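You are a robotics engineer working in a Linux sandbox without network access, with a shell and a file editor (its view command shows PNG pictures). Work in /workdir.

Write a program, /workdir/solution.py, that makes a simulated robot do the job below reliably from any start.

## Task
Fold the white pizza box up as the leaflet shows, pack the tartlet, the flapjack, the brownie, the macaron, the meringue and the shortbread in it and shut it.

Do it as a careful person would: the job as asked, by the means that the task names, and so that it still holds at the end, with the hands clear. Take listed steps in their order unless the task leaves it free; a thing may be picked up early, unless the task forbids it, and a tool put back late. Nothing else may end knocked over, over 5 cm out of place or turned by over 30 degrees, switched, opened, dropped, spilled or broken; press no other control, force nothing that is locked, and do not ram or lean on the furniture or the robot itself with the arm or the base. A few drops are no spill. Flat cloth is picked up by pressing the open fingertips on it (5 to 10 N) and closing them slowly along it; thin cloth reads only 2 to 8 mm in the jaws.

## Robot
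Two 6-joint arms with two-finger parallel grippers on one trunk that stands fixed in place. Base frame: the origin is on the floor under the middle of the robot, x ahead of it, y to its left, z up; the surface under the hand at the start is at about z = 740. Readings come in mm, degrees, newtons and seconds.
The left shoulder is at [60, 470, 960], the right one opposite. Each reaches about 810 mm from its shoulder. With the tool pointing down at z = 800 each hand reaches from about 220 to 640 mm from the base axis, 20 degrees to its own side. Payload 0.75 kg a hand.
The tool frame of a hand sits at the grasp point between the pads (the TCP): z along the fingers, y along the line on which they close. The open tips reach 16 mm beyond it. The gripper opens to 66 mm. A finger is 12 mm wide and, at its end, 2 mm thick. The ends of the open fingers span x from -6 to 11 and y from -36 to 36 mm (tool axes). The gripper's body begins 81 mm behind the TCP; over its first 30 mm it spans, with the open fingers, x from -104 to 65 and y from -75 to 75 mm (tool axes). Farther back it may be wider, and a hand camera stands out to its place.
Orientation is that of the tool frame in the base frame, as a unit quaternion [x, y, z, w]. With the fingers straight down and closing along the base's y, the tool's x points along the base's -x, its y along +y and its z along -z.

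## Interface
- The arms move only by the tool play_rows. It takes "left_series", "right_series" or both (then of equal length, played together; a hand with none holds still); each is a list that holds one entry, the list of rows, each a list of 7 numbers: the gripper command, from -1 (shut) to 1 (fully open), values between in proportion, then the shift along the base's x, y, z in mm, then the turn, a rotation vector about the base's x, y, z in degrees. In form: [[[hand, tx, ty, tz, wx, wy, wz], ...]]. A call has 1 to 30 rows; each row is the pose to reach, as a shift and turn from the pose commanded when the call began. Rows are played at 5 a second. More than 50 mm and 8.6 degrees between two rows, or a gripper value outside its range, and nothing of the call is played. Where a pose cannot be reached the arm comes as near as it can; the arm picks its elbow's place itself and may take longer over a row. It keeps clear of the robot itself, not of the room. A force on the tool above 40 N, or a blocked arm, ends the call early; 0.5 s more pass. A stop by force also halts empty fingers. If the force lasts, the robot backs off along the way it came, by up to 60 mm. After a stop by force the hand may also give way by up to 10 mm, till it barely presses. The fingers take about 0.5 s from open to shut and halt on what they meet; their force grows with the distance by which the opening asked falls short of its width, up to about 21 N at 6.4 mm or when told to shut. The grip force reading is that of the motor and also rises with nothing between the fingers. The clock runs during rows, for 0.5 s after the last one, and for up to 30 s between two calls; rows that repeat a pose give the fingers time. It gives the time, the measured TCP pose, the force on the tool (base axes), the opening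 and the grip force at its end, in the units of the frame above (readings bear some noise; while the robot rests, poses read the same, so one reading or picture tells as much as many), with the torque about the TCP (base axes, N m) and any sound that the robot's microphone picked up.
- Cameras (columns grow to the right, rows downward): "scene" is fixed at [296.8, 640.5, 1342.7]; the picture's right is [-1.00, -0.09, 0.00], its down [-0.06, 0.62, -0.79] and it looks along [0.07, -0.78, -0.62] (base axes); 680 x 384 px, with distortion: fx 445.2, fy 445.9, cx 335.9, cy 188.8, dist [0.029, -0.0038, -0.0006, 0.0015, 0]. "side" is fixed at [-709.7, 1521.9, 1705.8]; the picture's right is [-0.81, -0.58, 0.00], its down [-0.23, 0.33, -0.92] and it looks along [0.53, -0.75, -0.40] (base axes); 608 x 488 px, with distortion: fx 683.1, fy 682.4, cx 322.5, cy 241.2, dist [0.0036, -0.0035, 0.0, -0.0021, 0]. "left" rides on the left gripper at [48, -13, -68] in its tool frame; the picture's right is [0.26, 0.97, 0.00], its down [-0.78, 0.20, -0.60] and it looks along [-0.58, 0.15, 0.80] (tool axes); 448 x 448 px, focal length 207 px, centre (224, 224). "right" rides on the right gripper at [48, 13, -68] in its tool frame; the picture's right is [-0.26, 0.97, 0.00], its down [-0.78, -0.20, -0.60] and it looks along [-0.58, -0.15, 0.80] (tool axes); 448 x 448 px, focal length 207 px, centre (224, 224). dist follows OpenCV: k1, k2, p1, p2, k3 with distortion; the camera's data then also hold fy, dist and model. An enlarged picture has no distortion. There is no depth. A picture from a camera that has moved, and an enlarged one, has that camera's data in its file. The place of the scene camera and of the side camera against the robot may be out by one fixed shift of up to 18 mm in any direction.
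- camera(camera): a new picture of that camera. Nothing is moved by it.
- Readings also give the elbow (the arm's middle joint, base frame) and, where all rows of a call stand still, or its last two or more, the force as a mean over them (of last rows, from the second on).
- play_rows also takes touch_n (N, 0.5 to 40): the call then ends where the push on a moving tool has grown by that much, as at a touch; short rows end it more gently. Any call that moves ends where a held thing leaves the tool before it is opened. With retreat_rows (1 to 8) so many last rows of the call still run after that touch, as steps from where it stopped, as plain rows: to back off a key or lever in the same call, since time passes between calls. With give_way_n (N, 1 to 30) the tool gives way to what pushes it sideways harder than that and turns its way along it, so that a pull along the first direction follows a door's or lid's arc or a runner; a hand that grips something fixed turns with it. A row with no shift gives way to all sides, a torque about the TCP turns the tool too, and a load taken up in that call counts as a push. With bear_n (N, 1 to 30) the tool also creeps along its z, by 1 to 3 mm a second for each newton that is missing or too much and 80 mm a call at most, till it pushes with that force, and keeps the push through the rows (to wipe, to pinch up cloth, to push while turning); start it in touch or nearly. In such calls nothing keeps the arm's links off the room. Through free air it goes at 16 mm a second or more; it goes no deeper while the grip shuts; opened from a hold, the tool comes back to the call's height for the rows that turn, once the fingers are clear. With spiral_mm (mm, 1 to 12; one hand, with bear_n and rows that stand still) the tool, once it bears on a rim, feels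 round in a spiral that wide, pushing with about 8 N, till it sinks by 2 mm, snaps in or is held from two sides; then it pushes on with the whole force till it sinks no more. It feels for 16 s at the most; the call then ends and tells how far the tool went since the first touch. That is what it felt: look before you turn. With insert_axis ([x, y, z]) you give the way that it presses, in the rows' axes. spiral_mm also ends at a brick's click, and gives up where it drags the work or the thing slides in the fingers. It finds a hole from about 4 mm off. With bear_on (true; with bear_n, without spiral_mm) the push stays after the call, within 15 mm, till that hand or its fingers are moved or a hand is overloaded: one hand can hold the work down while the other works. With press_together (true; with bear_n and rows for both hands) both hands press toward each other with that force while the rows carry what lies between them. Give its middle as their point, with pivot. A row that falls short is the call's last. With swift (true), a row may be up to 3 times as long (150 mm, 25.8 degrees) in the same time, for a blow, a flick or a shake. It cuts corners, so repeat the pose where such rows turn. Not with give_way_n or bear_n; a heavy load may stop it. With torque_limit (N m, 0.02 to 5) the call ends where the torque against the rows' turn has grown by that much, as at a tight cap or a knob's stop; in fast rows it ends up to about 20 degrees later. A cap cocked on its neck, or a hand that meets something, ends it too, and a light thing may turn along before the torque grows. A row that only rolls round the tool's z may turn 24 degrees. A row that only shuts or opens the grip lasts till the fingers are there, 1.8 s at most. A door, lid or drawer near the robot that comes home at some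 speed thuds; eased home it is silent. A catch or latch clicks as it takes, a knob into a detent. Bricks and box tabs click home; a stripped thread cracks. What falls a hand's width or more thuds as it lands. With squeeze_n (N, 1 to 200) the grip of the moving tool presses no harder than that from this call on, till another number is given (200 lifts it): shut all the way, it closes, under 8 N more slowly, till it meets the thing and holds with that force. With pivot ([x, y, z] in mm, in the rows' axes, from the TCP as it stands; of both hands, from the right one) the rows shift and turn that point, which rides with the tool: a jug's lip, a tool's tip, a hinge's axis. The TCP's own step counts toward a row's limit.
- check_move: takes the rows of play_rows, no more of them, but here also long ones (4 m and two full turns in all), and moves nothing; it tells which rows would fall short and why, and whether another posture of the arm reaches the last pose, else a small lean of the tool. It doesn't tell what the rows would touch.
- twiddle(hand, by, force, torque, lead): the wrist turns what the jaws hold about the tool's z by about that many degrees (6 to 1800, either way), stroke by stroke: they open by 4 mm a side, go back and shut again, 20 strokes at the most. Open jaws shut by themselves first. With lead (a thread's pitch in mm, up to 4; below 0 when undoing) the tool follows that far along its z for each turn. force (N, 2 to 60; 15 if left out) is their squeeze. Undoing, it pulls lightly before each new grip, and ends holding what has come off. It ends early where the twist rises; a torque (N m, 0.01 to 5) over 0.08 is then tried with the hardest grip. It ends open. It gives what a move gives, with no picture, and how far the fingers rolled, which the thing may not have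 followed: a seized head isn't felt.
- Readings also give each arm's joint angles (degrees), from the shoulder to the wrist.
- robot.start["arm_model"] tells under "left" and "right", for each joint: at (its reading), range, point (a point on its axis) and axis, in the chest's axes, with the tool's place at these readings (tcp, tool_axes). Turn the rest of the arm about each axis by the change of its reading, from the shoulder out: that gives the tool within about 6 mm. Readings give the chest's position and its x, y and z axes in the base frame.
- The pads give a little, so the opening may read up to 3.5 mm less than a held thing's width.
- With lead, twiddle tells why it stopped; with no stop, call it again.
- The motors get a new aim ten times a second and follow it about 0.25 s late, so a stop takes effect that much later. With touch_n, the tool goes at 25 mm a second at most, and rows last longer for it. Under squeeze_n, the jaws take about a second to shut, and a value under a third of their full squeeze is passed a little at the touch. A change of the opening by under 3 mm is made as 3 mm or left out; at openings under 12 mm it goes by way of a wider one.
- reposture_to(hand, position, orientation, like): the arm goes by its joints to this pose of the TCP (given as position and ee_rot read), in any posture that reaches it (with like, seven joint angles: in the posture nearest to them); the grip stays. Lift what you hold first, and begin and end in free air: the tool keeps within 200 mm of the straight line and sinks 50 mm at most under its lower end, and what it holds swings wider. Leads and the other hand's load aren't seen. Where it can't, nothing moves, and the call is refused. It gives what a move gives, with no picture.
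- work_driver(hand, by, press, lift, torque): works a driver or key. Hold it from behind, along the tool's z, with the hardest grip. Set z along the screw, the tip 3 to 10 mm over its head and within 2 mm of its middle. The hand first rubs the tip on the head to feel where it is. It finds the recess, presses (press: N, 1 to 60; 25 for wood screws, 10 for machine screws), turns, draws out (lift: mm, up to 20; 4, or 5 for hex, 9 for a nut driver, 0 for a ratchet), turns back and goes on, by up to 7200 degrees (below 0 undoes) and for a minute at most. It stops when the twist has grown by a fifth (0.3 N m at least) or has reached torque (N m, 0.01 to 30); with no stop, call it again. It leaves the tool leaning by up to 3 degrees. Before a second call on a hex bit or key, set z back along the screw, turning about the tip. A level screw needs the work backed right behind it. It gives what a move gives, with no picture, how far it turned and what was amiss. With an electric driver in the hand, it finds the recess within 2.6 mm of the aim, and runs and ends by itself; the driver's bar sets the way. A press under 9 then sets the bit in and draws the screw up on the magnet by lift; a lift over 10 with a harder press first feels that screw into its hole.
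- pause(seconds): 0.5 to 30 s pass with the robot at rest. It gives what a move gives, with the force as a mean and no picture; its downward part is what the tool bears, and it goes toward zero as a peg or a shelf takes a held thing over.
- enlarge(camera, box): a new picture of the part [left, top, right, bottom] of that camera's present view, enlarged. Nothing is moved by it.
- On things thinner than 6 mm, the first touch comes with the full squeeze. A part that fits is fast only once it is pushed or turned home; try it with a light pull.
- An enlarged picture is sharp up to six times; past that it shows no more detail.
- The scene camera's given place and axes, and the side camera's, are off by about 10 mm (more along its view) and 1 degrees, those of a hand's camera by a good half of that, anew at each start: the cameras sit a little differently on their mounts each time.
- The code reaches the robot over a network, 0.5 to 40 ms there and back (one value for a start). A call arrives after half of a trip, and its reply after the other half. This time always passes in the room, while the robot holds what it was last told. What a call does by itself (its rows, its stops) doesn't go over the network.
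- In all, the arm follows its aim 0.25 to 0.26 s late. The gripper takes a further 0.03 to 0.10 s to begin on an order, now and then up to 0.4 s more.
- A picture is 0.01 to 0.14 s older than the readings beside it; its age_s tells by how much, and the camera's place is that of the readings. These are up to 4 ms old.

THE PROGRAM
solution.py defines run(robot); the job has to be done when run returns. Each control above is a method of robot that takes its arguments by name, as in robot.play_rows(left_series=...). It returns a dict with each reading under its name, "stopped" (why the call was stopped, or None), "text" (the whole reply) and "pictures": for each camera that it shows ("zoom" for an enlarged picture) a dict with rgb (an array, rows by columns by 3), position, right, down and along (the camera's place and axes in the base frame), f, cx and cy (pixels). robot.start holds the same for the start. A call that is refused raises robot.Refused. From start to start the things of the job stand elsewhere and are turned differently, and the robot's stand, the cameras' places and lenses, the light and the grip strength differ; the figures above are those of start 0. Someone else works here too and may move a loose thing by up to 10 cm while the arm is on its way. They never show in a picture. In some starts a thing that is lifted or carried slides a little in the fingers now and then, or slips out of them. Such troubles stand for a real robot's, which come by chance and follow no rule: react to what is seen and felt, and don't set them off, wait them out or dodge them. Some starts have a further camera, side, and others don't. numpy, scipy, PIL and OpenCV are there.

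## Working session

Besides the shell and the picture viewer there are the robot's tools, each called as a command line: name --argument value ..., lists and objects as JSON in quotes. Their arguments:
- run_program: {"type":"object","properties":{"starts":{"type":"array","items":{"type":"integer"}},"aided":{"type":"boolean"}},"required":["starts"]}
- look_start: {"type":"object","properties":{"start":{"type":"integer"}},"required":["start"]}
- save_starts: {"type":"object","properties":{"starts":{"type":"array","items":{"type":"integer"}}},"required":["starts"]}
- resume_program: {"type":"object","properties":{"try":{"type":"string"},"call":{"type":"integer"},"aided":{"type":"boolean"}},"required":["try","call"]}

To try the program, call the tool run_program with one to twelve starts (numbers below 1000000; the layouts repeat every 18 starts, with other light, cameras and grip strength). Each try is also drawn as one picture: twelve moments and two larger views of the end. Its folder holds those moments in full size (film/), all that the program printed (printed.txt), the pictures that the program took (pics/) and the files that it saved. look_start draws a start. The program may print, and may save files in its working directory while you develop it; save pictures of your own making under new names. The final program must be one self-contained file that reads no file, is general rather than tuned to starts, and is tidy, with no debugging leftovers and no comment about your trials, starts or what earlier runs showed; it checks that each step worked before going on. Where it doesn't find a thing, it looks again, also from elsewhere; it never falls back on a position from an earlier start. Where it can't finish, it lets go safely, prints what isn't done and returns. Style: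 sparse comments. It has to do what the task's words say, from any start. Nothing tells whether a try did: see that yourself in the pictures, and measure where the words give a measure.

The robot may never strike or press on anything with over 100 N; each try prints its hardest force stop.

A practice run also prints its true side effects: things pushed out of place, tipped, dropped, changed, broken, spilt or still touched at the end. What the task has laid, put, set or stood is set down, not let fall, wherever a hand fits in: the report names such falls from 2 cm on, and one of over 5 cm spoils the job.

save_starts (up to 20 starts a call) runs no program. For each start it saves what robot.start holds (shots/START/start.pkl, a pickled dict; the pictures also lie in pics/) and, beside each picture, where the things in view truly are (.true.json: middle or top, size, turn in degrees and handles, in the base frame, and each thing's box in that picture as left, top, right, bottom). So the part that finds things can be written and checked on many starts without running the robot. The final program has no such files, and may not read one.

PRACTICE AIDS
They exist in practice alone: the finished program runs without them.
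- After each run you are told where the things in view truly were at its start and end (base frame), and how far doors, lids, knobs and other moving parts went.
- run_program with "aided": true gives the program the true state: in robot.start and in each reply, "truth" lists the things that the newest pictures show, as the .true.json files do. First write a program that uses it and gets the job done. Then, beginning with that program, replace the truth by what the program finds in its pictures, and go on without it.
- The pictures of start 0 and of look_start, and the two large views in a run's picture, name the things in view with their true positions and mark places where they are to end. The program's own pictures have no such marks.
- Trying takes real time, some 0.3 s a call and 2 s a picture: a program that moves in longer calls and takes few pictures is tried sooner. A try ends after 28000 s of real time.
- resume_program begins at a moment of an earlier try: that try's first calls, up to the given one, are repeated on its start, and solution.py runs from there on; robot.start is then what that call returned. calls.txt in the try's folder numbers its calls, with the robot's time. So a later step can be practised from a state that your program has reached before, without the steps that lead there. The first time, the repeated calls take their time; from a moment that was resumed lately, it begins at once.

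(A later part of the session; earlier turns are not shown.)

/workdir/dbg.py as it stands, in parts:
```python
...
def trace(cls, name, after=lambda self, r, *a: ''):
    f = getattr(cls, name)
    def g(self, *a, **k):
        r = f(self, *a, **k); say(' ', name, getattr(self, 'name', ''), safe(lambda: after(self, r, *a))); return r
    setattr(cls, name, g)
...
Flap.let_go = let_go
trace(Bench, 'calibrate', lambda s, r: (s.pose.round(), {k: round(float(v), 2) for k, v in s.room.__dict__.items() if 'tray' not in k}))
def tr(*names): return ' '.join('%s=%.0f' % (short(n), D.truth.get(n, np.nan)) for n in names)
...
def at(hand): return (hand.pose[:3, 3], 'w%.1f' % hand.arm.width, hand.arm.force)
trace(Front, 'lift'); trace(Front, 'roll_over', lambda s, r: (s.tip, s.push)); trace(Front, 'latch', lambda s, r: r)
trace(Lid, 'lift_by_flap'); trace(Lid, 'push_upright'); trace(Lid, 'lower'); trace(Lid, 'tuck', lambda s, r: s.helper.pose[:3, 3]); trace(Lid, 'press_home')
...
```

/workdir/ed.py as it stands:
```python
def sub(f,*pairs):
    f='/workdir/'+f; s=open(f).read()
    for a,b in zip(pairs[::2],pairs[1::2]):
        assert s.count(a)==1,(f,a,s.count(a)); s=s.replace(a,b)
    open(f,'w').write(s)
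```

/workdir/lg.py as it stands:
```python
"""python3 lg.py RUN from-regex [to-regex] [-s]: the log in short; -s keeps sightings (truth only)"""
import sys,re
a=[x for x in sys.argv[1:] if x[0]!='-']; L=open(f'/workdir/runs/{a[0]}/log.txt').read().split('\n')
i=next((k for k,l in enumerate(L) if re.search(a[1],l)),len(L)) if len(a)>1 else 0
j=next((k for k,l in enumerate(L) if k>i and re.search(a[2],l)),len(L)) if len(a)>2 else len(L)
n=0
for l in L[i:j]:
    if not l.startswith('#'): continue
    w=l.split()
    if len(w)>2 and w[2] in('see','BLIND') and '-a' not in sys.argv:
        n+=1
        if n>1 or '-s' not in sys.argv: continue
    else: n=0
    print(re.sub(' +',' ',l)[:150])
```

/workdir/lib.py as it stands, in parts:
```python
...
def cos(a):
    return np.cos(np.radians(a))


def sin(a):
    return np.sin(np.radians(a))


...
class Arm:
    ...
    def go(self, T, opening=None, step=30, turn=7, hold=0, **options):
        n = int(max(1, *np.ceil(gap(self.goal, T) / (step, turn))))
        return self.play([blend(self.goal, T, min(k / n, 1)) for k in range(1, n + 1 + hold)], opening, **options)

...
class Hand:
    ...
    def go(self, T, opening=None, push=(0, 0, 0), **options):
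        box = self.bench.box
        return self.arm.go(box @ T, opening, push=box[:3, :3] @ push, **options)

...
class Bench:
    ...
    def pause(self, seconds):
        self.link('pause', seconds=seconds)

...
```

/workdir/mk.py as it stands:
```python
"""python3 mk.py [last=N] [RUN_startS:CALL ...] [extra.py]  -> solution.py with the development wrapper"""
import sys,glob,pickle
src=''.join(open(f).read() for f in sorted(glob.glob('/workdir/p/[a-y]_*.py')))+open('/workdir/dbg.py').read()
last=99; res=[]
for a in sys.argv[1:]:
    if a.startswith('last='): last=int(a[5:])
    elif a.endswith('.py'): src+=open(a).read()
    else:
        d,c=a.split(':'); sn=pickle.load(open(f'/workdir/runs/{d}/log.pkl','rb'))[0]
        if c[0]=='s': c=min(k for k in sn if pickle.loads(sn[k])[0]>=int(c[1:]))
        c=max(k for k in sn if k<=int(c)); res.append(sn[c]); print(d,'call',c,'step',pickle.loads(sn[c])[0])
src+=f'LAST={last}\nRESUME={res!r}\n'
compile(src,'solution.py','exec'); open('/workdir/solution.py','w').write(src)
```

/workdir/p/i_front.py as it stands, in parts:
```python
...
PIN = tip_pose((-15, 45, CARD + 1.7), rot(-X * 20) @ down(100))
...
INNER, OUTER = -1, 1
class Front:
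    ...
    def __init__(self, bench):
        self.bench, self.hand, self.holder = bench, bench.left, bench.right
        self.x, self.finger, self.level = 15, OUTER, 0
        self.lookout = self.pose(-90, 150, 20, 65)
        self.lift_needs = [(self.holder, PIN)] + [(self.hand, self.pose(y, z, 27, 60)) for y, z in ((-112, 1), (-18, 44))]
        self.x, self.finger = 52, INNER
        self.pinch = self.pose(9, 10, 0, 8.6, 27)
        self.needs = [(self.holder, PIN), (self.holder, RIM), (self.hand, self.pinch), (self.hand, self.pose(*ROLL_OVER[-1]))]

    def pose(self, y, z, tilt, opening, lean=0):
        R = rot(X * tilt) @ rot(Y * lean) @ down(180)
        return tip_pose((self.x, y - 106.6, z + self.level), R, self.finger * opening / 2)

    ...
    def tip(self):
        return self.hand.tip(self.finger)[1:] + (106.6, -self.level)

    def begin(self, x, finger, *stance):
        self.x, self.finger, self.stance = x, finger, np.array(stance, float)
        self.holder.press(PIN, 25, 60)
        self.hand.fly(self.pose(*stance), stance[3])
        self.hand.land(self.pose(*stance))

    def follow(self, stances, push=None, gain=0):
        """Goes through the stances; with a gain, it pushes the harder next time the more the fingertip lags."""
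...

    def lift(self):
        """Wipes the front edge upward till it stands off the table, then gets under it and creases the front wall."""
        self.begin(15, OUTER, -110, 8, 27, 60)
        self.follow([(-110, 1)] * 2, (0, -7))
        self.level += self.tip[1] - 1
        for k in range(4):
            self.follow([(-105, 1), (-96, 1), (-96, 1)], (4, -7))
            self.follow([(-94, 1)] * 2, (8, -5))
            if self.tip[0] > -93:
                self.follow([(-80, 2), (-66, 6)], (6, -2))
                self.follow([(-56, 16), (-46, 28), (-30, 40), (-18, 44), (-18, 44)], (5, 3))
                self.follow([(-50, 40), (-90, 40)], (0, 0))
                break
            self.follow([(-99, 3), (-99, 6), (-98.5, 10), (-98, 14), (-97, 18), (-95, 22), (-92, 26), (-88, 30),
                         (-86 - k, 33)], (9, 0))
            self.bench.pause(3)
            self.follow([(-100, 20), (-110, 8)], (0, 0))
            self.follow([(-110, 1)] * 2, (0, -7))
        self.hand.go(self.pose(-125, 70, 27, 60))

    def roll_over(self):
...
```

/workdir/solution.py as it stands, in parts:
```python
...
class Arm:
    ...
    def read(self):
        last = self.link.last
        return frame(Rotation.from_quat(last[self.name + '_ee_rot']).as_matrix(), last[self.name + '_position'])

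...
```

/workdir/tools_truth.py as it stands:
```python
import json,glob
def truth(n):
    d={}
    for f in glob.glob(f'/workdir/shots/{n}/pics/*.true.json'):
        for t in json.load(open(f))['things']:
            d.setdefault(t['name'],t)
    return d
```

```bash
cd /workdir && ls runs/090_start7 runs/090_start7/film | head -40; grep -n "^93\|^ *93" runs/090_start7/calls.txt | cut -c1-600; for d in runs/090_start{0,8,13,16,10}; do echo $d; grep -h "y0\|under" $d/log.txt | sed 's/  */ /g' | cut -c1-120 | head -12; done
```

```text
runs/090_start7:
calls.txt
film
film.png
log.pkl
log.txt
pics
printed.txt
solution.py

runs/090_start7/film:
00_0s.png
01_11s.png
02_17s.png
03_29s.png
04_40s.png
05_47s.png
06_59s.png
07_66s.png
08_77s.png
09_91s.png
10_96s.png
11_102s.png
93:93 80.8 s play_rows
runs/090_start0
#89 101s 27 9 0 y0 -98.1 [-83.5 28.8] [-4.6 15.8 10.9] [ 0.3 0.3 -1.3]
#95 109s 27 16 0 y0 -97.2 [-80.3 32.1] [-7.1 24.8 13.9] [-0.6 4.7 -2.9]
#101 117s 8 9 0 y0 -97.8 [-94.2 22. ] [-4.7 14.7 10.2] [-1.7 7.3 -0.7]
#107 125s 8 16 0 y0 -97.2 [-90.4 28. ] [-5.1 20.9 9.3] [-2.8 15. 2. ]
#113 132s 8 16 1 y0 -97.4 [-90.5 27.7] [-6.6 22.7 10.8] [-3.2 15.8 2.2]
#118 139s under -88.82337462119159
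#124 146s 27 9 0 y0 -94.8 [-91.9 22.4] [-2.4 9.6 5.1] [-1.7 5.3 -2.1]
#130 154s 27 16 0 y0 -96.4 [-79. 31.8] [-5.9 21.5 11.5] [ 0.6 4.1 -1.8]
#136 162s 8 9 0 y0 -96.9 [-92. 24.8] [-4.2 14.1 9.2] [-0.2 5.7 -2. ]
#142 170s 8 16 0 y0 -96.8 [-87.9 30. ] [-5.3 20.6 6.4] [-3.9 13.6 3.7]
#148 177s 8 16 1 y0 -96.7 [-87.4 31.1] [-4.7 20.6 10.5] [-2.7 12.8 2.2]
#153 184s under -88.39960856746319
runs/090_start8
#82 92s 27 9 0 y0 -97.4 [-81.4 29.6] [-3.3 13.4 8.3] [-0.2 0.7 -2.2]
#88 99s 27 16 0 y0 -95.9 [-76.6 33.9] [-3.3 19.2 8.1] [ 0.4 4.1 -2.8]
#94 107s 8 9 0 y0 -96.1 [-91.1 25.3] [-3.2 11.4 5.9] [-0.7 7.1 -2. ]
#100 115s 8 16 0 y0 -95.6 [-83.9 33.6] [-4.6 23.1 10.3] [-0.9 11.2 1.9]
#106 122s 8 16 1 y0 -94.4 [-81.3 33.7] [-4.9 22.5 8.1] [-1.2 11.5 1.7]
#111 129s under -83.06398928018984
#116 134s under -88.17118105553104
#121 140s under -85.35197456562756
#127 147s 8 9 0 y0 -93.9 [-86.6 26.9] [-3.4 11.1 4.8] [ 0. 3.8 -2.3]
#133 154s 8 16 0 y0 -93.5 [-80.2 33.9] [-4. 21.3 7.2] [-1.4 12. 2.6]
#139 161s 8 16 1 y0 -93.3 [-79. 34.4] [-4.3 19.6 6.8] [-0.6 10.1 1.5]
#144 169s under -80.46846048872544
runs/090_start13
#89 99s 27 9 0 y0 -99.1 [-80. 30.] [-2.2 12.5 7.2] [-0.7 0.4 -1.8]
#95 106s 27 16 0 y0 -98.5 [-91.4 30.6] [-2.4 23.2 11.2] [ 0.9 15.3 2. ]
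#101 114s 8 9 0 y0 -98.8 [-96. 23.5] [-1.4 12. 6.6] [ 0. 8.4 -2.1]
#107 122s 8 16 0 y0 -98.7 [-92. 30.] [ 0.9 16.5 5.9] [ 0.7 13.2 1.6]
#113 129s 8 16 1 y0 -98.4 [-93. 29.] [-0.1 20.3 6. ] [-0.1 15.4 1.3]
#119 138s 40 12 0 y0 -98.6 [-79.8 31.9] [-1.1 16.1 7.5] [-0.7 0.4 -1.8]
#125 146s 27 9 0 y0 -97.9 [-93.5 26.7] [-1.1 14.2 9.1] [ 3.1 6.8 -1.4]
#131 153s 27 16 0 y0 -98.5 [-92.3 29.3] [ 0.3 19.7 8.6] [ 0.8 14.8 1.9]
#137 161s 8 9 0 y0 -98.7 [-95.5 24.1] [-0.7 12.1 6.8] [-0.8 8.1 -1.3]
#143 169s 8 16 0 y0 -98.4 [-92.6 27.9] [-0.2 21.6 8.1] [ 0.6 16.7 2.2]
#149 176s 8 16 1 y0 -98.7 [-92.5 29.5] [ 0.1 18.7 5.1] [-0.8 14.9 0.8]
#155 184s 40 12 0 y0 -98.8 [-80. 31.8] [-0.9 13.2 5.4] [ 0.5 1.2 -1. ]
runs/090_start16
#88 97s 27 9 0 y0 -98.2 [-82.7 32.9] [-4.2 17.5 11.5] [ 0.2 0.6 -2.1]
#94 105s 27 16 0 y0 -97.0 [-78. 37.] [-4.4 22.5 8.9] [ 0.6 4.3 -3.9]
#100 112s 8 9 0 y0 -97.0 [-91.2 26.8] [-2.2 13. 10.2] [0.1 5.7 0.2]
#106 120s 8 16 0 y0 -96.7 [-82. 36.3] [-3.9 21.2 11.3] [-1.4 10. 1.7]
#112 127s 8 16 1 y0 -96.6 [-82.3 36.2] [-2.3 19.5 7.1] [-0.6 10.9 2.1]
#117 134s under -86.2297197177027
#122 140s under -90.37924570279813
#127 145s under -81.10744383672784
#133 152s 8 9 0 y0 -96.0 [-89.3 27.3] [-3.6 14. 6.5] [-0.3 4.5 -2.7]
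#139 160s 8 16 0 y0 -96.3 [-82.7 35.8] [-5.3 25.4 9.8] [-0.7 10.7 2.7]
#145 166s 8 16 1 y0 -97.0 [-83.1 35.1] [-4.6 21.9 5.9] [-0.8 10.4 2.3]
#150 173s under -87.75517091787017
runs/090_start10
#92 104s 27 9 0 y0 -99.1 [-96.5 22.2] [-2.5 20.5 12. ] [ 0.4 10.6 -1.7]
#98 112s 27 16 0 y0 -99.0 [-89.5 31.6] [-2.3 25.9 10.7] [ 0.3 14.1 3.2]
#104 120s 8 9 0 y0 -95.8 [-86.4 28.5] [-0.6 12. 5.7] [ 1.6 2.4 -2. ]
#110 128s 8 16 0 y0 -94.3 [-74.3 36.1] [-1.2 22. 6.3] [ 2.8 1.5 -1.8]
#116 135s 8 16 1 y0 -93.7 [-74.1 36.8] [-0.7 19.6 2.9] [ 3.2 4.3 -1.9]
#121 142s under -81.86660103288852
#126 148s under -86.53473308455284
#131 153s under -78.834168471596
#137 160s 8 9 0 y0 -93.1 [-83.9 27.7] [ 0.5 10.8 5.6] [ 1.5 2.4 -2.9]
#142 166s under -92.69178836553036
#148 173s 8 16 1 y0 -93.8 [-74.5 36. ] [-2.1 21.3 6.8] [ 3. 4.3 -2.1]
#153 180s under -80.13275239020956
```

View /workdir/runs/090_start7/film/11_102s.png

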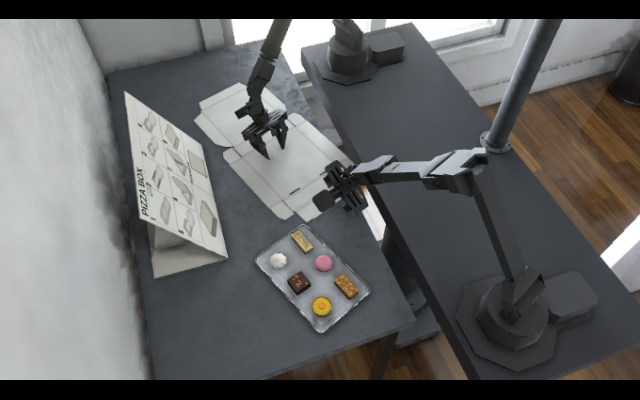

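```bash
cd /workdir && cat p/a_geo.py p/b_box.py
```

```text
"""Fold a pizza box, pack six pastries in it and shut it. Lengths in mm, angles in degrees, forces in N."""
import cv2
import numpy as np
from scipy.optimize import least_squares
from scipy.spatial.transform import Rotation

X, Y, Z = np.eye(3)
TABLE = 740.0


class Failed(Exception):
    pass


class Blocked(Exception):
    pass


# ---------------------------------------------------------------- geometry

def rot(v):
    return cv2.Rodrigues(np.radians(np.asarray(v, float)))[0]


def rotvec(R):
    return np.degrees(cv2.Rodrigues(np.ascontiguousarray(R))[0][:, 0])


def frame(R=None, p=(0, 0, 0)):
    T = np.eye(4)
    T[:3, 3] = p
    if R is not None:
        T[:3, :3] = R
    return T


def shift(x=0, y=0, z=0):
    return frame(None, (x, y, z))


def about(point, turn):
    R = rot(turn)
    return frame(R, point - R @ point)


def inv(T):
    return frame(T[:3, :3].T, -T[:3, 3] @ T[:3, :3])


def apply(T, points):
    return np.asarray(points, float) @ T[:3, :3].T + T[:3, 3]


def nudge(T, d):
    return frame(rot(d[3:]) @ T[:3, :3], T[:3, 3] + d[:3])


def delta(A, B):
    return np.r_[B[:3, 3] - A[:3, 3], rotvec(B[:3, :3] @ A[:3, :3].T)]


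def gap(A, B):
    return np.linalg.norm(delta(A, B).reshape(2, 3), axis=1)


def blend(A, B, t):
    return nudge(A, t * delta(A, B))


def on_table(pose):
    return frame(rot(Z * pose[2]), (pose[0], pose[1], TABLE))


def cos(a):
    return np.cos(np.radians(a))


def sin(a):
    return np.sin(np.radians(a))


def ray(a):
    return np.array([cos(a), sin(a)])


def heading(v):
    return np.degrees(np.arctan2(v[1], v[0]))


def wrap(a):
    return (a + 180) % 360 - 180


def down(yaw=0):
    return rot(Z * yaw) @ np.diag([-1.0, 1, -1])


def tip_pose(point, R, y=0):
    """The hand's pose that puts a fingertip, y to the side of its middle, at the point."""
    return frame(R, np.asarray(point, float) - y * R[:, 1])


# ---------------------------------------------------------------- the box
# Box frame: origin under the middle of the base, +x to the "near" side, +y to the lid.

CARD = 2.8


def mirrored(half):
    return half + [(-x, y) for x, y in half[::-1]]


def box_panels():
    """name: (parent, point on the crease, direction away from it, outline of the flat panel)"""
    panels = {
        'base': (None, None, None, mirrored([(101.5, -106.6), (101.5, 106.4)])),
        'front': ('base', (0, -106.6), -90, mirrored([(102.6, -154.6), (102.6, -106.6)])),
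        'rim': ('front', (0, -154.6), -90, mirrored([(99, -161.4), (99, -154.6)])),
        'inner': ('rim', (0, -161.4), -90, mirrored([(40, -205.4), (41, -208.4), (70.5, -208.4), (71.5, -205.4),
                                                    (95.5, -205.4), (99, -161.4)])),
        'back': ('base', (0, 106.4), 90, mirrored([(101.6, 106.4), (101.6, 154.6)])),
        'lid': ('back', (0, 154.6), 90, mirrored([(98.3, 154.6), (98.3, 357.4)])),
        'flap': ('lid', (0, 357.4), 90, mirrored([(92.2, 357.4), (80.8, 397)])),
    }
    halves = {
        'wall': ('base', (101.5, 0), 0, [(101.5, -103.2), (149.6, -103.2), (149.6, 103.2), (101.5, 103.2)]),
        'front ear': ('wall', (125, -103.2), -90, [(104.6, -161.7), (137.5, -161.7), (147.3, -142),
                                                  (147.3, -103.2), (104.6, -103.2)]),
        'back ear': ('wall', (125, 103.2), 90, [(104.8, 103.2), (147.8, 103.2), (147.8, 138.5),
                                                (137.8, 157.8), (105, 157.8)]),
        'wing': ('lid', (98.3, 270), 0, [(98.3, 160.4), (106.1, 162.4), (115, 169.2), (127.1, 185.5),
                                         (137.4, 204), (137.4, 335), (98.3, 350)]),
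    }
    for side, s in (('near ', 1), ('far ', -1)):
        for name, (parent, (x, y), way, outline) in halves.items():
            panels[side + name] = (side + parent if parent == 'wall' else parent, (s * x, y),
                                   way or 90 - 90 * s, [(s * u, v) for u, v in outline[::s]])
    return panels


PANELS = box_panels()
NAMES = list(PANELS)
SLOTS = [[(x, -101.4), (x, -97.1), (x + 36.2, -97.1), (x + 36.2, -101.4)] for x in (37.8, -74)]
PLAN_SCALE, PLAN_ORIGIN = 4, np.array([155, 215])


def plan_cell(points):
    return (np.asarray(points) + PLAN_ORIGIN) * PLAN_SCALE


def box_plan():
    plan = np.full((620 * PLAN_SCALE, 310 * PLAN_SCALE), -1, np.int8)
    shapes = [(k, PANELS[name][3]) for k, name in enumerate(NAMES)] + [(-1, slot) for slot in SLOTS]
    for k, outline in shapes:
        cv2.fillPoly(plan, [np.int32(plan_cell(outline) * 8 - 4)], k, shift=3)
    return plan


PLAN = box_plan()


def panel_at(points):
    cell = np.clip(plan_cell(points), 0, np.array(PLAN.shape[::-1]) - 1).astype(int)
    return PLAN[cell[..., 1], cell[..., 0]]


def box_edges(step=5):
    """Points along the edges of both faces of all panels: panel, point, direction, is it a crease."""
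    rows = []
    for k, outline in [(k, PANELS[name][3]) for k, name in enumerate(NAMES)] + [(0, slot) for slot in SLOTS]:
        outline = np.array(outline, float)
        for a, b in zip(outline, np.roll(outline, -1, 0)):
            length = np.linalg.norm(b - a)
            n, d = int(length / step), (b - a) / length
            for t in (np.arange(n) + .5) / max(n, 1):
                p = a + t * (b - a)
                crease = panel_at(p + .8 * np.array([d[1], -d[0]])) >= 0
                rows += [(k, *p, z, *d, 0, crease) for z in (0, CARD)]
    rows = np.array(rows)
    return rows[:, 0].astype(int), rows[:, 1:4], rows[:, 4:7], rows[:, 7] > 0


EDGE_PANEL, EDGE_POINT, EDGE_WAY, EDGE_CREASE = box_edges()


def panel_frames(angles, base=np.eye(4)):
    frames = {'base': base}
    for name, (parent, point, way, _) in list(PANELS.items())[1:]:
        a = angles.get(name, 0)
        frames[name] = frames[parent]
        if a:
            frames[name] = frames[name] @ about(np.array([*point, CARD / 2]), a * np.array([sin(way), -cos(way), 0]))
    return frames


def hangs_on(name, others):
    return name is not None and (name in others or hangs_on(PANELS[name][0], others))


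def panel_bounds(outline):
    """The planes (normal, distance) round a panel: its two faces, then the sides of its convex hull."""
    hull = cv2.convexHull(np.float32(outline))[:, 0]
    ways = np.roll(hull, -1, 0) - hull
    normals = np.c_[ways[:, 1], -ways[:, 0]] / np.linalg.norm(ways, axis=1)[:, None]
    sides = [(*n, 0, n @ p) for n, p in zip(normals, hull)]
    return [(0, 0, -1, 0), (0, 0, 1, CARD)] + (2 * sides)[:8]


BOUNDS = np.array([panel_bounds(PANELS[name][3]) for name in NAMES], np.float32)


def cast(frames, origin, rays):
    """What each ray meets first: its depth, whether that is a white face, and how much that face looks up."""
    start = np.einsum('ki,kij->kj', origin - frames[:, :3, 3], frames[:, :3, :3])
    room = BOUNDS[..., 3] - np.einsum('kpi,ki->kp', BOUNDS[..., :3], start)
    rate = np.float32(BOUNDS[..., :3] @ frames[:, :3, :3].transpose(0, 2, 1)) @ np.float32(rays.T) + np.float32(1e-12)
    t = np.float32(room[..., None]) / rate
    entries = np.where(rate < 0, t, -np.inf)
    entry = entries.max(1)
    depth = np.where((entry > 0) & (entry < np.where(rate > 0, t, np.inf).min(1)), entry, np.inf)
    first, n = depth.argmin(0), np.arange(len(rays))
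    depth = depth[first, n]
    point = start[first] + np.minimum(depth, 1e4)[:, None] * np.einsum('ni,nij->nj', rays, frames[first, :3, :3])
    card = panel_at(point[:, :2]) >= 0
    side = entries[first, :, n].argmax(1)
    face = (side < 2) & np.isfinite(depth)
    return np.where(face & ~card, np.inf, depth), face & card, frames[first, 2, 2] * (2 * side - 1)
```

```bash
cd /workdir && cat > e1.py <<'EOF'
from ed import sub
sub('p/i_front.py',
"""        self.lift_needs = [(self.holder, PIN)] + [(self.hand, self.pose(y, z, 27, 60)) for y, z in ((-112, 1), (-18, 44))]
""","""        self.lift_needs = [(self.holder, PIN)] + [(self.hand, self.pose(*stance, 60)) for stance in
                                                  ((-112, 1, 8), (-112, 1, 27), (-18, 44, 27))]
""",
"""        self.begin(15, OUTER, -110, 8, 27, 60)
        self.follow([(-110, 1)] * 2, (0, -7))
        self.level += self.tip[1] - 1
        for k in range(4):
            self.follow([(-105, 1), (-96, 1), (-96, 1)], (4, -7))
            self.follow([(-94, 1)] * 2, (8, -5))
            if self.tip[0] > -93:
                self.follow([(-80, 2), (-66, 6)], (6, -2))
                self.follow([(-56, 16), (-46, 28), (-30, 40), (-18, 44), (-18, 44)], (5, 3))
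                self.follow([(-50, 40), (-90, 40)], (0, 0))
                break
            self.follow([(-99, 3), (-99, 6), (-98.5, 10), (-98, 14), (-97, 18), (-95, 22), (-92, 26), (-88, 30),
                         (-86 - k, 33)], (9, 0))
            self.bench.pause(3)
            self.follow([(-100, 20), (-110, 8)], (0, 0))
            self.follow([(-110, 1)] * 2, (0, -7))
        self.hand.go(self.pose(-125, 70, 27, 60))
""","""        self.begin(15, OUTER, -112, 8, 8, 60)
        for _ in range(3):
            edge = self.meet_edge(11)
            self.follow([(-99 * cos(a), 99 * sin(a)) for a in (1.7, 3.5, 6, 8, 10.5, 13, 16, 19, 22, 25)], (13, 0))
            self.bench.pause(3)
            self.follow([(-102, 34), (-112, 8, 27)], (0, 0))
            if self.meet_edge(8) > min(edge + 5, -92):
                self.follow([(-80, 2), (-66, 6)], (6, -2))
                self.follow([(-56, 16), (-46, 28), (-30, 40), (-18, 44), (-18, 44)], (5, 3))
                self.follow([(-50, 40), (-90, 40)], (0, 0))
                break
            self.follow([(-112, 8, 8)], (0, 0))
        self.hand.go(self.pose(-125, 70, 27, 60))
""",
"""    def lift(self):
""","""    def meet_edge(self, force):
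        \"\"\"Slides the fingertip over the table against the front edge; tells how far it got.\"\"\"
        self.follow([(-110, 1)] * 2, (0, -7))
        self.level += np.clip(self.tip[1] - 1, -6, 6)
        self.follow([(-105, 1), (-96, 1), (-96, 1)], (4, -7))
        self.follow([(-94, 1)] * 2, (force, -5))
        return self.tip[0]

    def lift(self):
""")
sub('dbg.py',"trace(Front, 'lift');","trace(Front, 'meet_edge', lambda s, r, f: '%d %.1f lev %.1f' % (f, r, s.level)); trace(Front, 'lift');",
"{k: round(float(v), 2) for k, v in s.room.__dict__.items() if 'tray' not in k}","{k: round(float(v), 2) for k, v in s.room.__dict__.items() if 'tray' not in k and k != 'misread'}")
EOF
python3 e1.py; python3 lg.py 088_start0 "crease the wings" "raise the back" -a | cut -c1-130; ls runs | sed 's/_.*//' | sort | uniq -c | sort -n | tail -5; free -m
```

```text
#592 819s == crease the wings and the flap
#597 828s see r 347 -147 163 d3 0.91/112 nfea 86(90) ffea 81(90) inner 109(100)
#608 846s see r 349 -143 163 d5 0.86/105 nfea 86(90) ffea 81(90) fbea 87(86) inner 109(100)
#608 846s MOVE [ 349. -143. 163.] -> [ 420. -140. 162.8] grip [103. 0. 30.]
#618 860s see r 417 -140 162 d3 0.88/233 nfea 86(90) ffea 81(90) inner 109(100)
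#629 879s see r 419 -138 161 d3 0.91/241 nwa 84(89) nfea 86(90) nbea 86(83) ffea 81(90) inner 109(100)
#632 883s see r 419 -136 161 d1 0.82/275* nwa 84(89) nfea 86(90) nbea 86(83) ffea 81(90) inner 109(100)
#636 888s feel far wing level 0.7 skew 0.2
#645 899s bite far wing tilt 15 w 6.4 x -23.2 extra 8
#650 905s see r 426 -139 162 d8 0.88/289 nwa 84(89) nfea 86(90) nbea 86(83) ffea 81(90) inner 109(100) fwi 12(0)?
#657 915s bite far wing tilt 23 w 0.0 x -22.5 extra 4
#662 922s see r 432 -141 162 d7 0.86/294 nwa 84(89) nfea 86(90) nbea 86(83) ffea 81(90) inner 109(100) fwi 6(0)?
#669 932s bite far wing tilt 23 w 0.0 x -18.5 extra 2
#674 939s see r 439 -144 162 d7 0.86/287 nwa 84(89) nfea 86(90) nbea 86(83) ffea 81(90) inner 109(100) fwi 7(0)?
#681 949s bite far wing tilt 23 w 0.0 x -16.7 extra 3
#686 956s see r 445 -146 162 d6 0.91/249* nwa 84(89)? nfea 86(90)? nbea 86(83)? ffea 78(90)? inner 99(100)? fwi 8(0)?
#693 966s bite far wing tilt 23 w 0.0 x -17.5 extra 4
#698 973s see r 450 -148 163 d6 0.93/264 nwa 84(89) nfea 86(90) nbea 86(83) ffea 78(90) inner 99(100) fwi 5(0)?
#709 986s bite far wing tilt 15 w 21.1 x -29.1 extra 3
#714 993s see r 449 -147 162 d2 0.94/266 nwa 84(89) nfea 86(90) nbea 86(83) ffea 78(90) fwi 11(2)?
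#721 1003s bite far wing tilt 23 w 0.6 x -14.4 extra 9
#726 1010s see r 455 -148 161 d6 0.93/249 nwa 84(89) nfea 86(90) nbea 86(83) ffea 78(90) fwi 12(6)?
#735 1024s bite far wing tilt 48 w 36.2 x -20.9 extra 4
#740 1031s see r 453 -143 159 d6 0.89/236 nwa 84(89) nfea 86(90) nbea 86(83) ffea 78(90) fwi 31(28)
#750 1046s bite far wing tilt 48 w 2.9 x -14.1 extra 2
#755 1053s see r 452 -142 158 d2 0.92/227 nwa 84(89) nfea 86(90) nbea 86(83) ffea 78(90) fwi 71(69)
#766 1073s overbend far wing top 168 168
#769 1076s see r 451 -141 158 d1 0.85/278 nwa 84(89) nfea 86(90) nbea 86(83) ffea 78(90) fwi 98(98)
#772 1079s see r 453 -142 158 d2 0.93/87 nwa 84(89) nfea 86(90) nbea 86(83) ffea 78(90)
#777 1084s feel flap level 0.4 skew 0.3
#790 1101s bite flap tilt 25 w 0.0 x 1.1 extra 13
#795 1108s see r 456 -135 158 d8 0.94/105 nwa 84(89) nfea 86(90) nbea 86(83) ffea 78(90) flap 8(9)?
#805 1122s bite flap tilt 38 w 36.8 x -8.1 extra 1
#810 1129s see r 459 -124 158 d11 0.95/94 nwa 84(89) nfea 86(90) nbea 86(82) ffea 78(90) flap 18(20)?
#820 1143s bite flap tilt 38 w 34.2 x -7.9 extra 3
#825 1150s see r 464 -116 158 d9 0.95/75 nwa 84(89) nfea 86(90) nbea 86(82) ffea 78(90) flap 29(30)
#834 1164s bite flap tilt 38 w 2.6 x -0.9 extra 0
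#839 1172s see r 464 -117 158 d1 0.92/74 nwa 84(89) nfea 86(90) nbea 86(82) ffea 78(90) flap 65(68)
#849 1190s overbend flap top 128 128
#852 1192s see r 464 -116 158 d1 0.92/70 nwa 84(89) nfea 86(90) nbea 86(82) ffea 78(90) flap 70(74)
#862 1210s overbend flap top 135 135
#865 1213s see r 464 -116 158 d1 0.92/72 nwa 84(89) nfea 86(90) nbea 86(82) ffea 78(90) flap 78(81)
#865 1213s MOVE [ 464. -116. 158.] -> [ 440. -100. 180.] grip [103. 0. 30.]
#875 1227s see r 441 -105 178 d6 0.87/349* nfea 86(90)? ffea 72(90)? fbea 89(86) front 95(90)
#879 1233s feel near wing level 0.5 skew -0.0
#888 1243s bite near wing tilt 15 w 18.9 x -4.9 extra 13
#893 1249s see r 442 -106 178 d1 0.89/401 nfea 86(90) ffea 72(90) fbea 89(86) front 94(90) nwi 4(1)?
#907 1268s bite near wing tilt 25 w 45.4 x -14.5 extra 5
#912 1274s see r 445 -105 179 d3 0.87/392 nfea 86(90) ffea 72(90) front 95(90) nwi 16(15)
#921 1289s bite near wing tilt 48 w 35.8 x -14.3 extra 4
#926 1296s see r 450 -104 180 d5 0.88/380 nfea 86(90) ffea 72(90) front 94(90) nwi 33(32)
#936 1310s bite near wing tilt 48 w 9.3 x -4.9 extra 4
#941 1317s see r 450 -105 180 d2 0.83/366* nfea 86(90) ffea 72(90) front 94(90) nwi 67(66)
#949 1334s STOP stopped in row 5 (right hand): the held thing left the tool; the commanded pose is now the
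#956 1342s see r 463 -102 181 d13 0.87/439 nfea 86(90) ffea 72(90) front 94(90) nwi 95(95)
      6 085
      6 087
      6 088
      6 090
      8 084
               total        used        free      shared  buff/cache   available
Mem:            3984         364        3592          13         259        3620
Swap:              0           0           0
```

```bash
cd /workdir && cat p/k_pack.py p/e_food.py
```

```text
# ---------------------------------------------------------------- packing

SPOTS = {'tartlet': (-46, 17), 'flapjack': (22, 51), 'brownie': (46, -58),
         'macaron': (-43, -55), 'meringue': (49, -4), 'shortbread': (0, -19)}
TILTS = np.arange(0, 41, 5)
SQUEEZE = 4.5


def hand_surface(opening):
    finger = [(x, y, -h) for h in (0, 9, 18, 27, 40, 54)
              for x in (-5.1 - .345 * h, 5.1 + .2 * h) for y in (.12 * h, 2.2 + .33 * h)]
    fingers = np.r_[finger, FINGER[6:10]] + (0, opening / 2, 0)
    body = [(x, 30, -h) for x, h in ((43, 72), (60, 78), (77, 84), (-50, 90), (-70, 97), (-88, 100), (-107, 104))]
    half = np.r_[fingers, body]
    return np.r_[half, half * (1, -1, 1)]


def pastry_outline(name):
    length, width = PASTRIES[name][:2]
    ways = ray(np.arange(0, 360, 15)).T
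    radii = width / 2 if not length else 1 / (abs(ways) / (length / 2, width / 2)).max(1, keepdims=True)
    return np.c_[ways * radii, np.zeros(len(ways))]


def grasp_pose(grasp):
    """A grasp is the x and y of the pastry's middle, the z of its foot, and the hand's yaw, tilt and lean."""
    *point, yaw, tilt, lean = grasp
    height = 3 + 5.1 * sin(tilt) + 25 * abs(sin(lean))
    R = rot(Z * yaw) @ rot(-Y * tilt) @ rot(X * lean) @ down()
    return frame(R, point + Z * height + rot(Z * yaw) @ X * 6 * sin(tilt))


class Clutter:
    """How far points are from the box's walls and from the other pastries."""
    CORNER, SIZE = np.array([150, -500]), (640, 1000)

    def __init__(self, bench, without):
        cells = np.float32(np.indices(self.SIZE).transpose(1, 2, 0) + self.CORNER + .5)
        x, y = ((cells - bench.pose[:2]) @ rot(Z * bench.pose[2])[:2, :2]).transpose(2, 0, 1)
        self.walls = np.max([np.min([98.5 - abs(x), y + 96, 100 - y], 0), abs(x) - 106, -110 - y], 0)
        self.food = np.full(self.SIZE, 99.)
        for name, place in bench.places().items():
            if name != without:
                self.food = np.minimum(self.food, beyond_outline(name, place[2], cells - place[:2]))

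    def clearance(self, points, from_walls=0, top=26):
        i, j = np.moveaxis(np.clip(points[..., :2] - self.CORNER, 0, np.array(self.SIZE) - 1).astype(int), -1, 0)
        z = points[..., 2] - TABLE
        return np.minimum(np.maximum(self.walls[i, j] - from_walls, z - 53), np.maximum(self.food[i, j], z - top)).min(-1)


class Packer:
    """Takes one pastry gently by its sides and sets it down in the box."""

    def __init__(self, bench, name):
        self.bench, self.name = bench, name
        self.length, self.width = PASTRIES[name][:2]
        self.opening, self.outline = min(66, self.width + 22), pastry_outline(name)

    def picks(self, arm, clutter):
        """For each tilt, the best score and grasp."""
        x, y, yaw = self.bench.pastries[self.name]
        foot = TABLE + 4 * (self.bench.room.from_tray(np.array([x, y, TABLE])) < 0)
        bearing, surface = heading((x, y) - arm.shoulder[:2]), hand_surface(self.opening)
        rolls = wrap(yaw - bearing + np.arange(0, 360, 15 if not self.length else 90 if self.length == self.width else 180))
        for tilt in TILTS:
            grasps = np.array([(x, y, foot, bearing + roll, tilt, lean) for roll in rolls[abs(rolls) < 115]
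                               for lean in (0, -5, 5, -10, 10, -15, 15)])
            T = np.array([grasp_pose(grasp) for grasp in grasps])
            score = np.minimum(np.minimum(2 * clutter.clearance(carried(T, surface)), self.bench.room.margin(arm, T, True) + 6), 14)
            score -= .4 * abs(grasps[:, 5]) + .01 * abs(grasps[:, 3] - bearing)
            yield score.max(), grasps[score.argmax()]

    def puts(self, arm, clutter, tilts=TILTS):
        """For each tilt, the best score and grasp for setting the pastry down."""
        spots = np.stack(np.meshgrid(np.arange(-72, 73, 3), np.arange(-72, 69, 3), [CARD]), -1).reshape(-1, 3)
        cost = .2 * np.linalg.norm(spots[:, :2] - SPOTS[self.name], axis=1)
        spots, surface = apply(self.bench.box, spots), hand_surface(self.width + 6)
        bearing = heading(self.bench.pose[:2] - arm.shoulder[:2])
        square = bearing + (self.bench.pose[2] - bearing + 45) % 90 - 45
        for tilt in tilts:
            best = -np.inf, None
            for yaw in square + np.arange(-45, 46, 15):
                own = clutter.clearance(spots[:, None] + self.outline @ rot(Z * yaw).T, 5) + 1
                k = np.argsort(cost - 2 * np.minimum(own, 7))[:400]
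                T = np.tile(grasp_pose((0, 0, 0, yaw, tilt, 0)), (len(k), 1, 1))
                T[:, :3, 3] += spots[k]
                free = 2 * np.minimum(own[k], clutter.clearance(carried(T, surface), -1, 18))
                score = np.minimum(np.minimum(free, self.bench.room.margin(arm, T, True) + 8), 14) - cost[k]
                score -= abs(yaw - square) * (.12 if self.length else .005)
                if score.max() > best[0]:
                    best = score.max(), np.r_[spots[k[score.argmax()]], yaw, tilt, 0]
            yield best

    def plan(self):
        """The hand and the grasps; the pastry may be set down a little tilted."""
        clutter, plans = Clutter(self.bench, self.name), []
        for hand in (self.bench.left, self.bench.right):
            picks = list(self.picks(hand.arm, clutter))
            for score, put in self.puts(hand.arm, clutter):
                plans += [(other + score - .25 * abs(pick[4] - put[4]) - .04 * put[4], hand, pick, put)
                          for other, pick in picks if abs(pick[4] - put[4]) <= 20]
            best = max(plans, key=lambda plan: plan[0])
            if best[0] > 8:
                break
        if best[0] < -15:
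            raise Failed(f'the {self.name} is out of reach')
        _, self.hand, self.pick, self.put = best

    def locate(self):
        """Finds the pastry anew: near where it was, else anywhere."""
        bench, near = self.bench, self.bench.places()[self.name]
        bench.right.park()
        for roll in (0, 60, -60):
            bench.left.view((*near[:2], TABLE), 290, roll, 12)
            place = find_pastry(bench.left.arm.look(), self.name, near, 110)
            if place is not None:
                return bench.note(self.name, place)
        bench.find_pastries([self.name])

    def take(self):
        """Tells whether the pastry is in the fingers."""
        bench = self.bench
        self.plan()
        hand, arm = self.hand, self.hand.arm
        bench.other(hand).park()
        hand.visit(inv(bench.box) @ shift(z=95) @ grasp_pose(self.pick), 66)
        place = find_pastry(arm.look(), self.name, self.pick, 15)
        if place is None or np.linalg.norm(place[:2] - self.pick[:2]) > 20:
            return False
        self.pick[:2] = bench.pastries[self.name][:2] = place[:2]
        if self.length > self.width:
            self.pick[3] += (place[2] - self.pick[3] + 90) % 180 - 90
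        T = grasp_pose(self.pick)
        arm.go(shift(z=25) @ T, self.opening, step=25)
        arm.settle(2, 1.5)
        arm.go(T, step=8)
        arm.settle(1, 1.5)
        arm.grip(0, 9, SQUEEZE)
        if -10 < arm.width - self.width < 7:
            return True
        arm.grip(66, 3)
        arm.rise(50, step=15)
        return False

    def carry(self, start, end):
        """From grasp to grasp, no higher than needed; stays above the last."""
        clutter, surface = Clutter(self.bench, self.name), hand_surface(self.width)
        n = int(max(np.linalg.norm(end[:2] - start[:2]) / 18, abs(end - start)[3:].max() / 5)) + 2
        way, lifts, heights = np.linspace(start, end, n), np.arange(14, 90, 3), []
        for grasp in way:
            points = np.r_[apply(grasp_pose(grasp), surface), self.outline @ rot(Z * grasp[3]).T + grasp[:3] - 4 * Z]
            heights.append(lifts[np.argmax(clutter.clearance(points + lifts[:, None, None] * Z) > 7)])
        heights = [max(heights[max(k - 1, 0):k + 2]) for k in range(n)]
        poses = [shift(z=height) @ grasp_pose(grasp) for height, grasp in zip(heights, way)]
        self.hand.arm.go(poses[0], step=12)
        self.hand.arm.play(poses + poses[-1:])

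    def set_down(self):
        bench, arm, start = self.bench, self.hand.arm, self.pick
        for _ in range(3):
            self.carry(start, self.put)
            start, before = self.put, bench.pose
            bench.glance(self.hand, enough=.6)
            if np.linalg.norm(bench.pose - before) < 4:
                break
            self.put = next(self.puts(arm, Clutter(bench, self.name), [self.put[4]]))[1]
        T = grasp_pose(self.put)
        arm.go(shift(z=13) @ T, step=12)
        arm.settle(2, 1.5)
        arm.go(shift(z=-1) @ T, step=4, hold=1)
        if arm.width < self.width - 12:
            raise Blocked(f'the {self.name} has slipped out')
        arm.grip(arm.width + 8, 3)
        bench.note(self.name, self.put[[0, 1, 3]])
        arm.go(shift(z=12) @ arm.goal @ shift(z=-14), step=8)
        self.hand.clear()

    def recover(self):
        """After a stop: sets the pastry down where it came from if it is still held."""
        hand = self.hand
        if abs(hand.arm.width - self.width) < 12:
            try:
                hand.clear(75)
                hand.arm.go(shift(z=75) @ grasp_pose(self.pick), step=18, turn=5)
                hand.arm.go(grasp_pose(self.pick), step=8, hold=1)
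            except Blocked:
                pass
        self.bench.note(self.name, np.r_[hand.arm.pose[:2, 3], 0], packed=False)
        hand.back_off(min(66, self.width + 12))

    def pack(self):
        for _ in range(8):
            if self.name in self.bench.packed:
                return
            try:
                if self.take():
                    self.set_down()
                    continue
            except Blocked:
                self.recover()
            self.locate()
        raise Failed(f'the {self.name} could not be packed')


def pack_needs(bench, share=1):
    return [(bench.left, grasp_pose((x, y, CARD, 110, share * tilt, 0))) for x, y, tilt in ((-46, 17, 22), (22, 51, 24), (-43, -55, 16))]


# ---------------------------------------------------------------- the pastries

# length (0 if round), width, height, hue and strength of the colour
PASTRIES = {
    'tartlet': (0, 50, 18, 73, 1.1), 'flapjack': (60, 32, 18, 62, .62), 'brownie': (44, 44, 20, 36, .35),
    'macaron': (0, 42, 21, -15, .41), 'meringue': (0, 44, 21, 0, 0), 'shortbread': (66, 26, 16, 69, .37),
}


def chroma(rgb):
    return -np.diff(np.log(np.float32(rgb) + 10), axis=-1)


def beyond_outline(name, yaw, points):
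    """How far the points lie outside a pastry that stands at the origin."""
    length, width = PASTRIES[name][:2]
    if not length:
        return np.linalg.norm(points, axis=-1) - width / 2
    return (abs(points @ rot(Z * yaw)[:2, :2]) - (length / 2, width / 2)).max(-1)


def match_pastry(view, name, middle, half, scale, yaws):
    """The best score in a square on the table, and the x, y and yaw that give it."""
    length, width, height, hue, strength = PASTRIES[name]
    corner, size = np.asarray(middle) - half, (int(2 * half / scale),) * 2
    rgb, seen = view.from_above(corner, size, scale, TABLE + 3 + height * (.5 if strength else .25))
    colour = cv2.GaussianBlur(chroma(rgb) - view.cast, (0, 0), 1.5 / scale)
    vivid = np.linalg.norm(colour, axis=-1) + 1e-6
    unlike = {other: np.hypot(wrap(heading(colour.T).T - h) / 12, np.log(vivid / s) / .28)
              for other, (*_, h, s) in PASTRIES.items() if s}
    coloured = np.float32(np.clip(vivid * 8 - .9, 0, 1) * seen)
    grid = (np.indices((int(110 / scale) | 1,) * 2).transpose(1, 2, 0) - int(55 / scale)) * scale
    eye = view.pose[:3, 3] - (*middle, TABLE)
    parallax = .4 * height * eye[:2] / eye[2] * (half < 100)

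    def mean(image, where):
        return cv2.filter2D(np.float32(image), -1, np.float32(where / where.sum()), borderType=cv2.BORDER_CONSTANT)

    best = (-np.inf,)
    for yaw in yaws if length else [0]:
        if strength:
            out = np.min([beyond_outline(name, yaw, grid + t * parallax) for t in (-1, 0, 1)], 0) - scale
            own = unlike[name] <= np.minimum(np.min(list(unlike.values()), 0), 3)
            inside, ring = np.clip(1 - out / 2, 0, 1), np.clip(out / 2, 0, 1) * (out < 8)
            score = mean(coloured, inside) - mean(coloured, ring) + np.minimum(2 * mean(own * coloured, inside), .6) - .6
        else:
            out = beyond_outline(name, yaw, grid)
            light = cv2.GaussianBlur(np.log(np.float32(rgb).mean(2) + 10), (0, 0), 1 / scale)
            slopes, score = np.stack(np.gradient(light, scale), -1), -2 * mean(coloured, out < 3) - .4
            for a in range(0, 360, 20):
                step = np.clip(70 * (abs(slopes @ ray(a)) - .7 * abs(slopes @ ray(a + 90))), 0, 1) * seen
                score += mean(step, (abs(out + 1.5) < 2) & (abs(wrap(heading(grid.T).T - a)) <= 10)) / 13
        score[mean(seen, out < 3) < .95] = -1
        if score.max() > best[0]:
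            best = score.max(), *(corner + (np.array(np.unravel_index(score.argmax(), size)) + .5) * scale), yaw
    return best


def find_pastry(view, name, near, within):
    """x, y and yaw of the pastry, or None."""
    score, *rough = match_pastry(view, name, near[:2], within + 45, 2.5, range(0, 180, 15))
    if score > .2:
        score, *place = match_pastry(view, name, rough[:2], 60, 1, rough[2] + np.arange(-12, 13, 2))
        if score > .63:
            return np.array(place)
```

```bash
cd /workdir && python3 mk.py && python3 -c "import ast;ast.parse(open('solution.py').read())" && timeout 300 python3 dry.py 7 10 2>&1 | tail -30 | cut -c1-160; (nohup sh -c 'for i in $(seq 1 150); do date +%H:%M; free -m | sed -n 2p; ps -eo rss,cputime,pcpu,cmd --sort=-rss | head -4 | cut -c1-100; sleep 60; done' > mon.txt 2>&1 &)
```

```text
7 [ 376.3 -208.9  199.7] foot 594 edge 216
    near wall TIGHT [-2, 62, 96, 102] box -22
    far wall move [ 376. -209.  200.] -> [ 380. -220.  180.] [103.   0.  30.]
    fold_front move [ 380. -220.  180.] -> [ 370. -130.  168.] [103. -55.  30.]
    near wing move [ 370. -130.  168.] -> [ 370. -130.  192.] [-103.    0.   30.]
    pack move [ 370. -130.  192.] -> [310. -90. 174.] [-103.    0.   30.]
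    sim 1027 s, cpu 18 s {('near wall', 'r'): [-15, 0, 78], ('move', 'r'): [-2, 0, 63]}
10 [ 266.9 -232.8  172.8] foot 492 edge 110
    near wall move [ 267. -233.  173.] -> [ 380. -280.  174.] [-103.   55.   30.]
    near wall TIGHT [-9, 60, 64, 102] box -8
    near front ear move [ 380. -280.  174.] -> [ 350. -310.  174.] [  0.  -10.    2.8]
    far front ear move [ 350. -310.  174.] -> [ 310. -310.  174.] [  0.  -10.    2.8]
    near back ear move [ 310. -310.  174.] -> [ 370. -310.  174.] [  0.  -10.    2.8]
    fold_front move [ 370. -310.  174.] -> [ 270. -260.  174.] [-35.  -10.    2.8]
    fold_front move [ 270. -260.  174.] -> [ 330. -170.  156.] [-103.    0.   30.]
    fold_front TIGHT [4, 6, 15, 4] box 5
    far wing move [ 330. -170.  156.] -> [ 340. -210.  168.] [-103.   55.   30.]
    flap move [ 340. -210.  168.] -> [ 330. -240.  186.] [-103.    0.   30.]
    near wing move [ 330. -240.  186.] -> [ 320. -170.  192.] [-103.    0.   30.]
    near wing TIGHT [-4, 64, 66, 98] box 1
    pack move [ 320. -170.  192.] -> [290. -70. 204.] [-103.    0.   30.]
    shut move [290. -70. 204.] -> [ 340. -270.  192.] [-103.  -55.   30.]
    sim 1091 s, cpu 41 s {('move', 'r'): [-31, 3, 67], ('near wall', 'r'): [-23, 0, 72], ('fold_front', 'l'): [-2, 0, 66], ('far wing', 'r'): [-9, 0, 83], ('nea
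```

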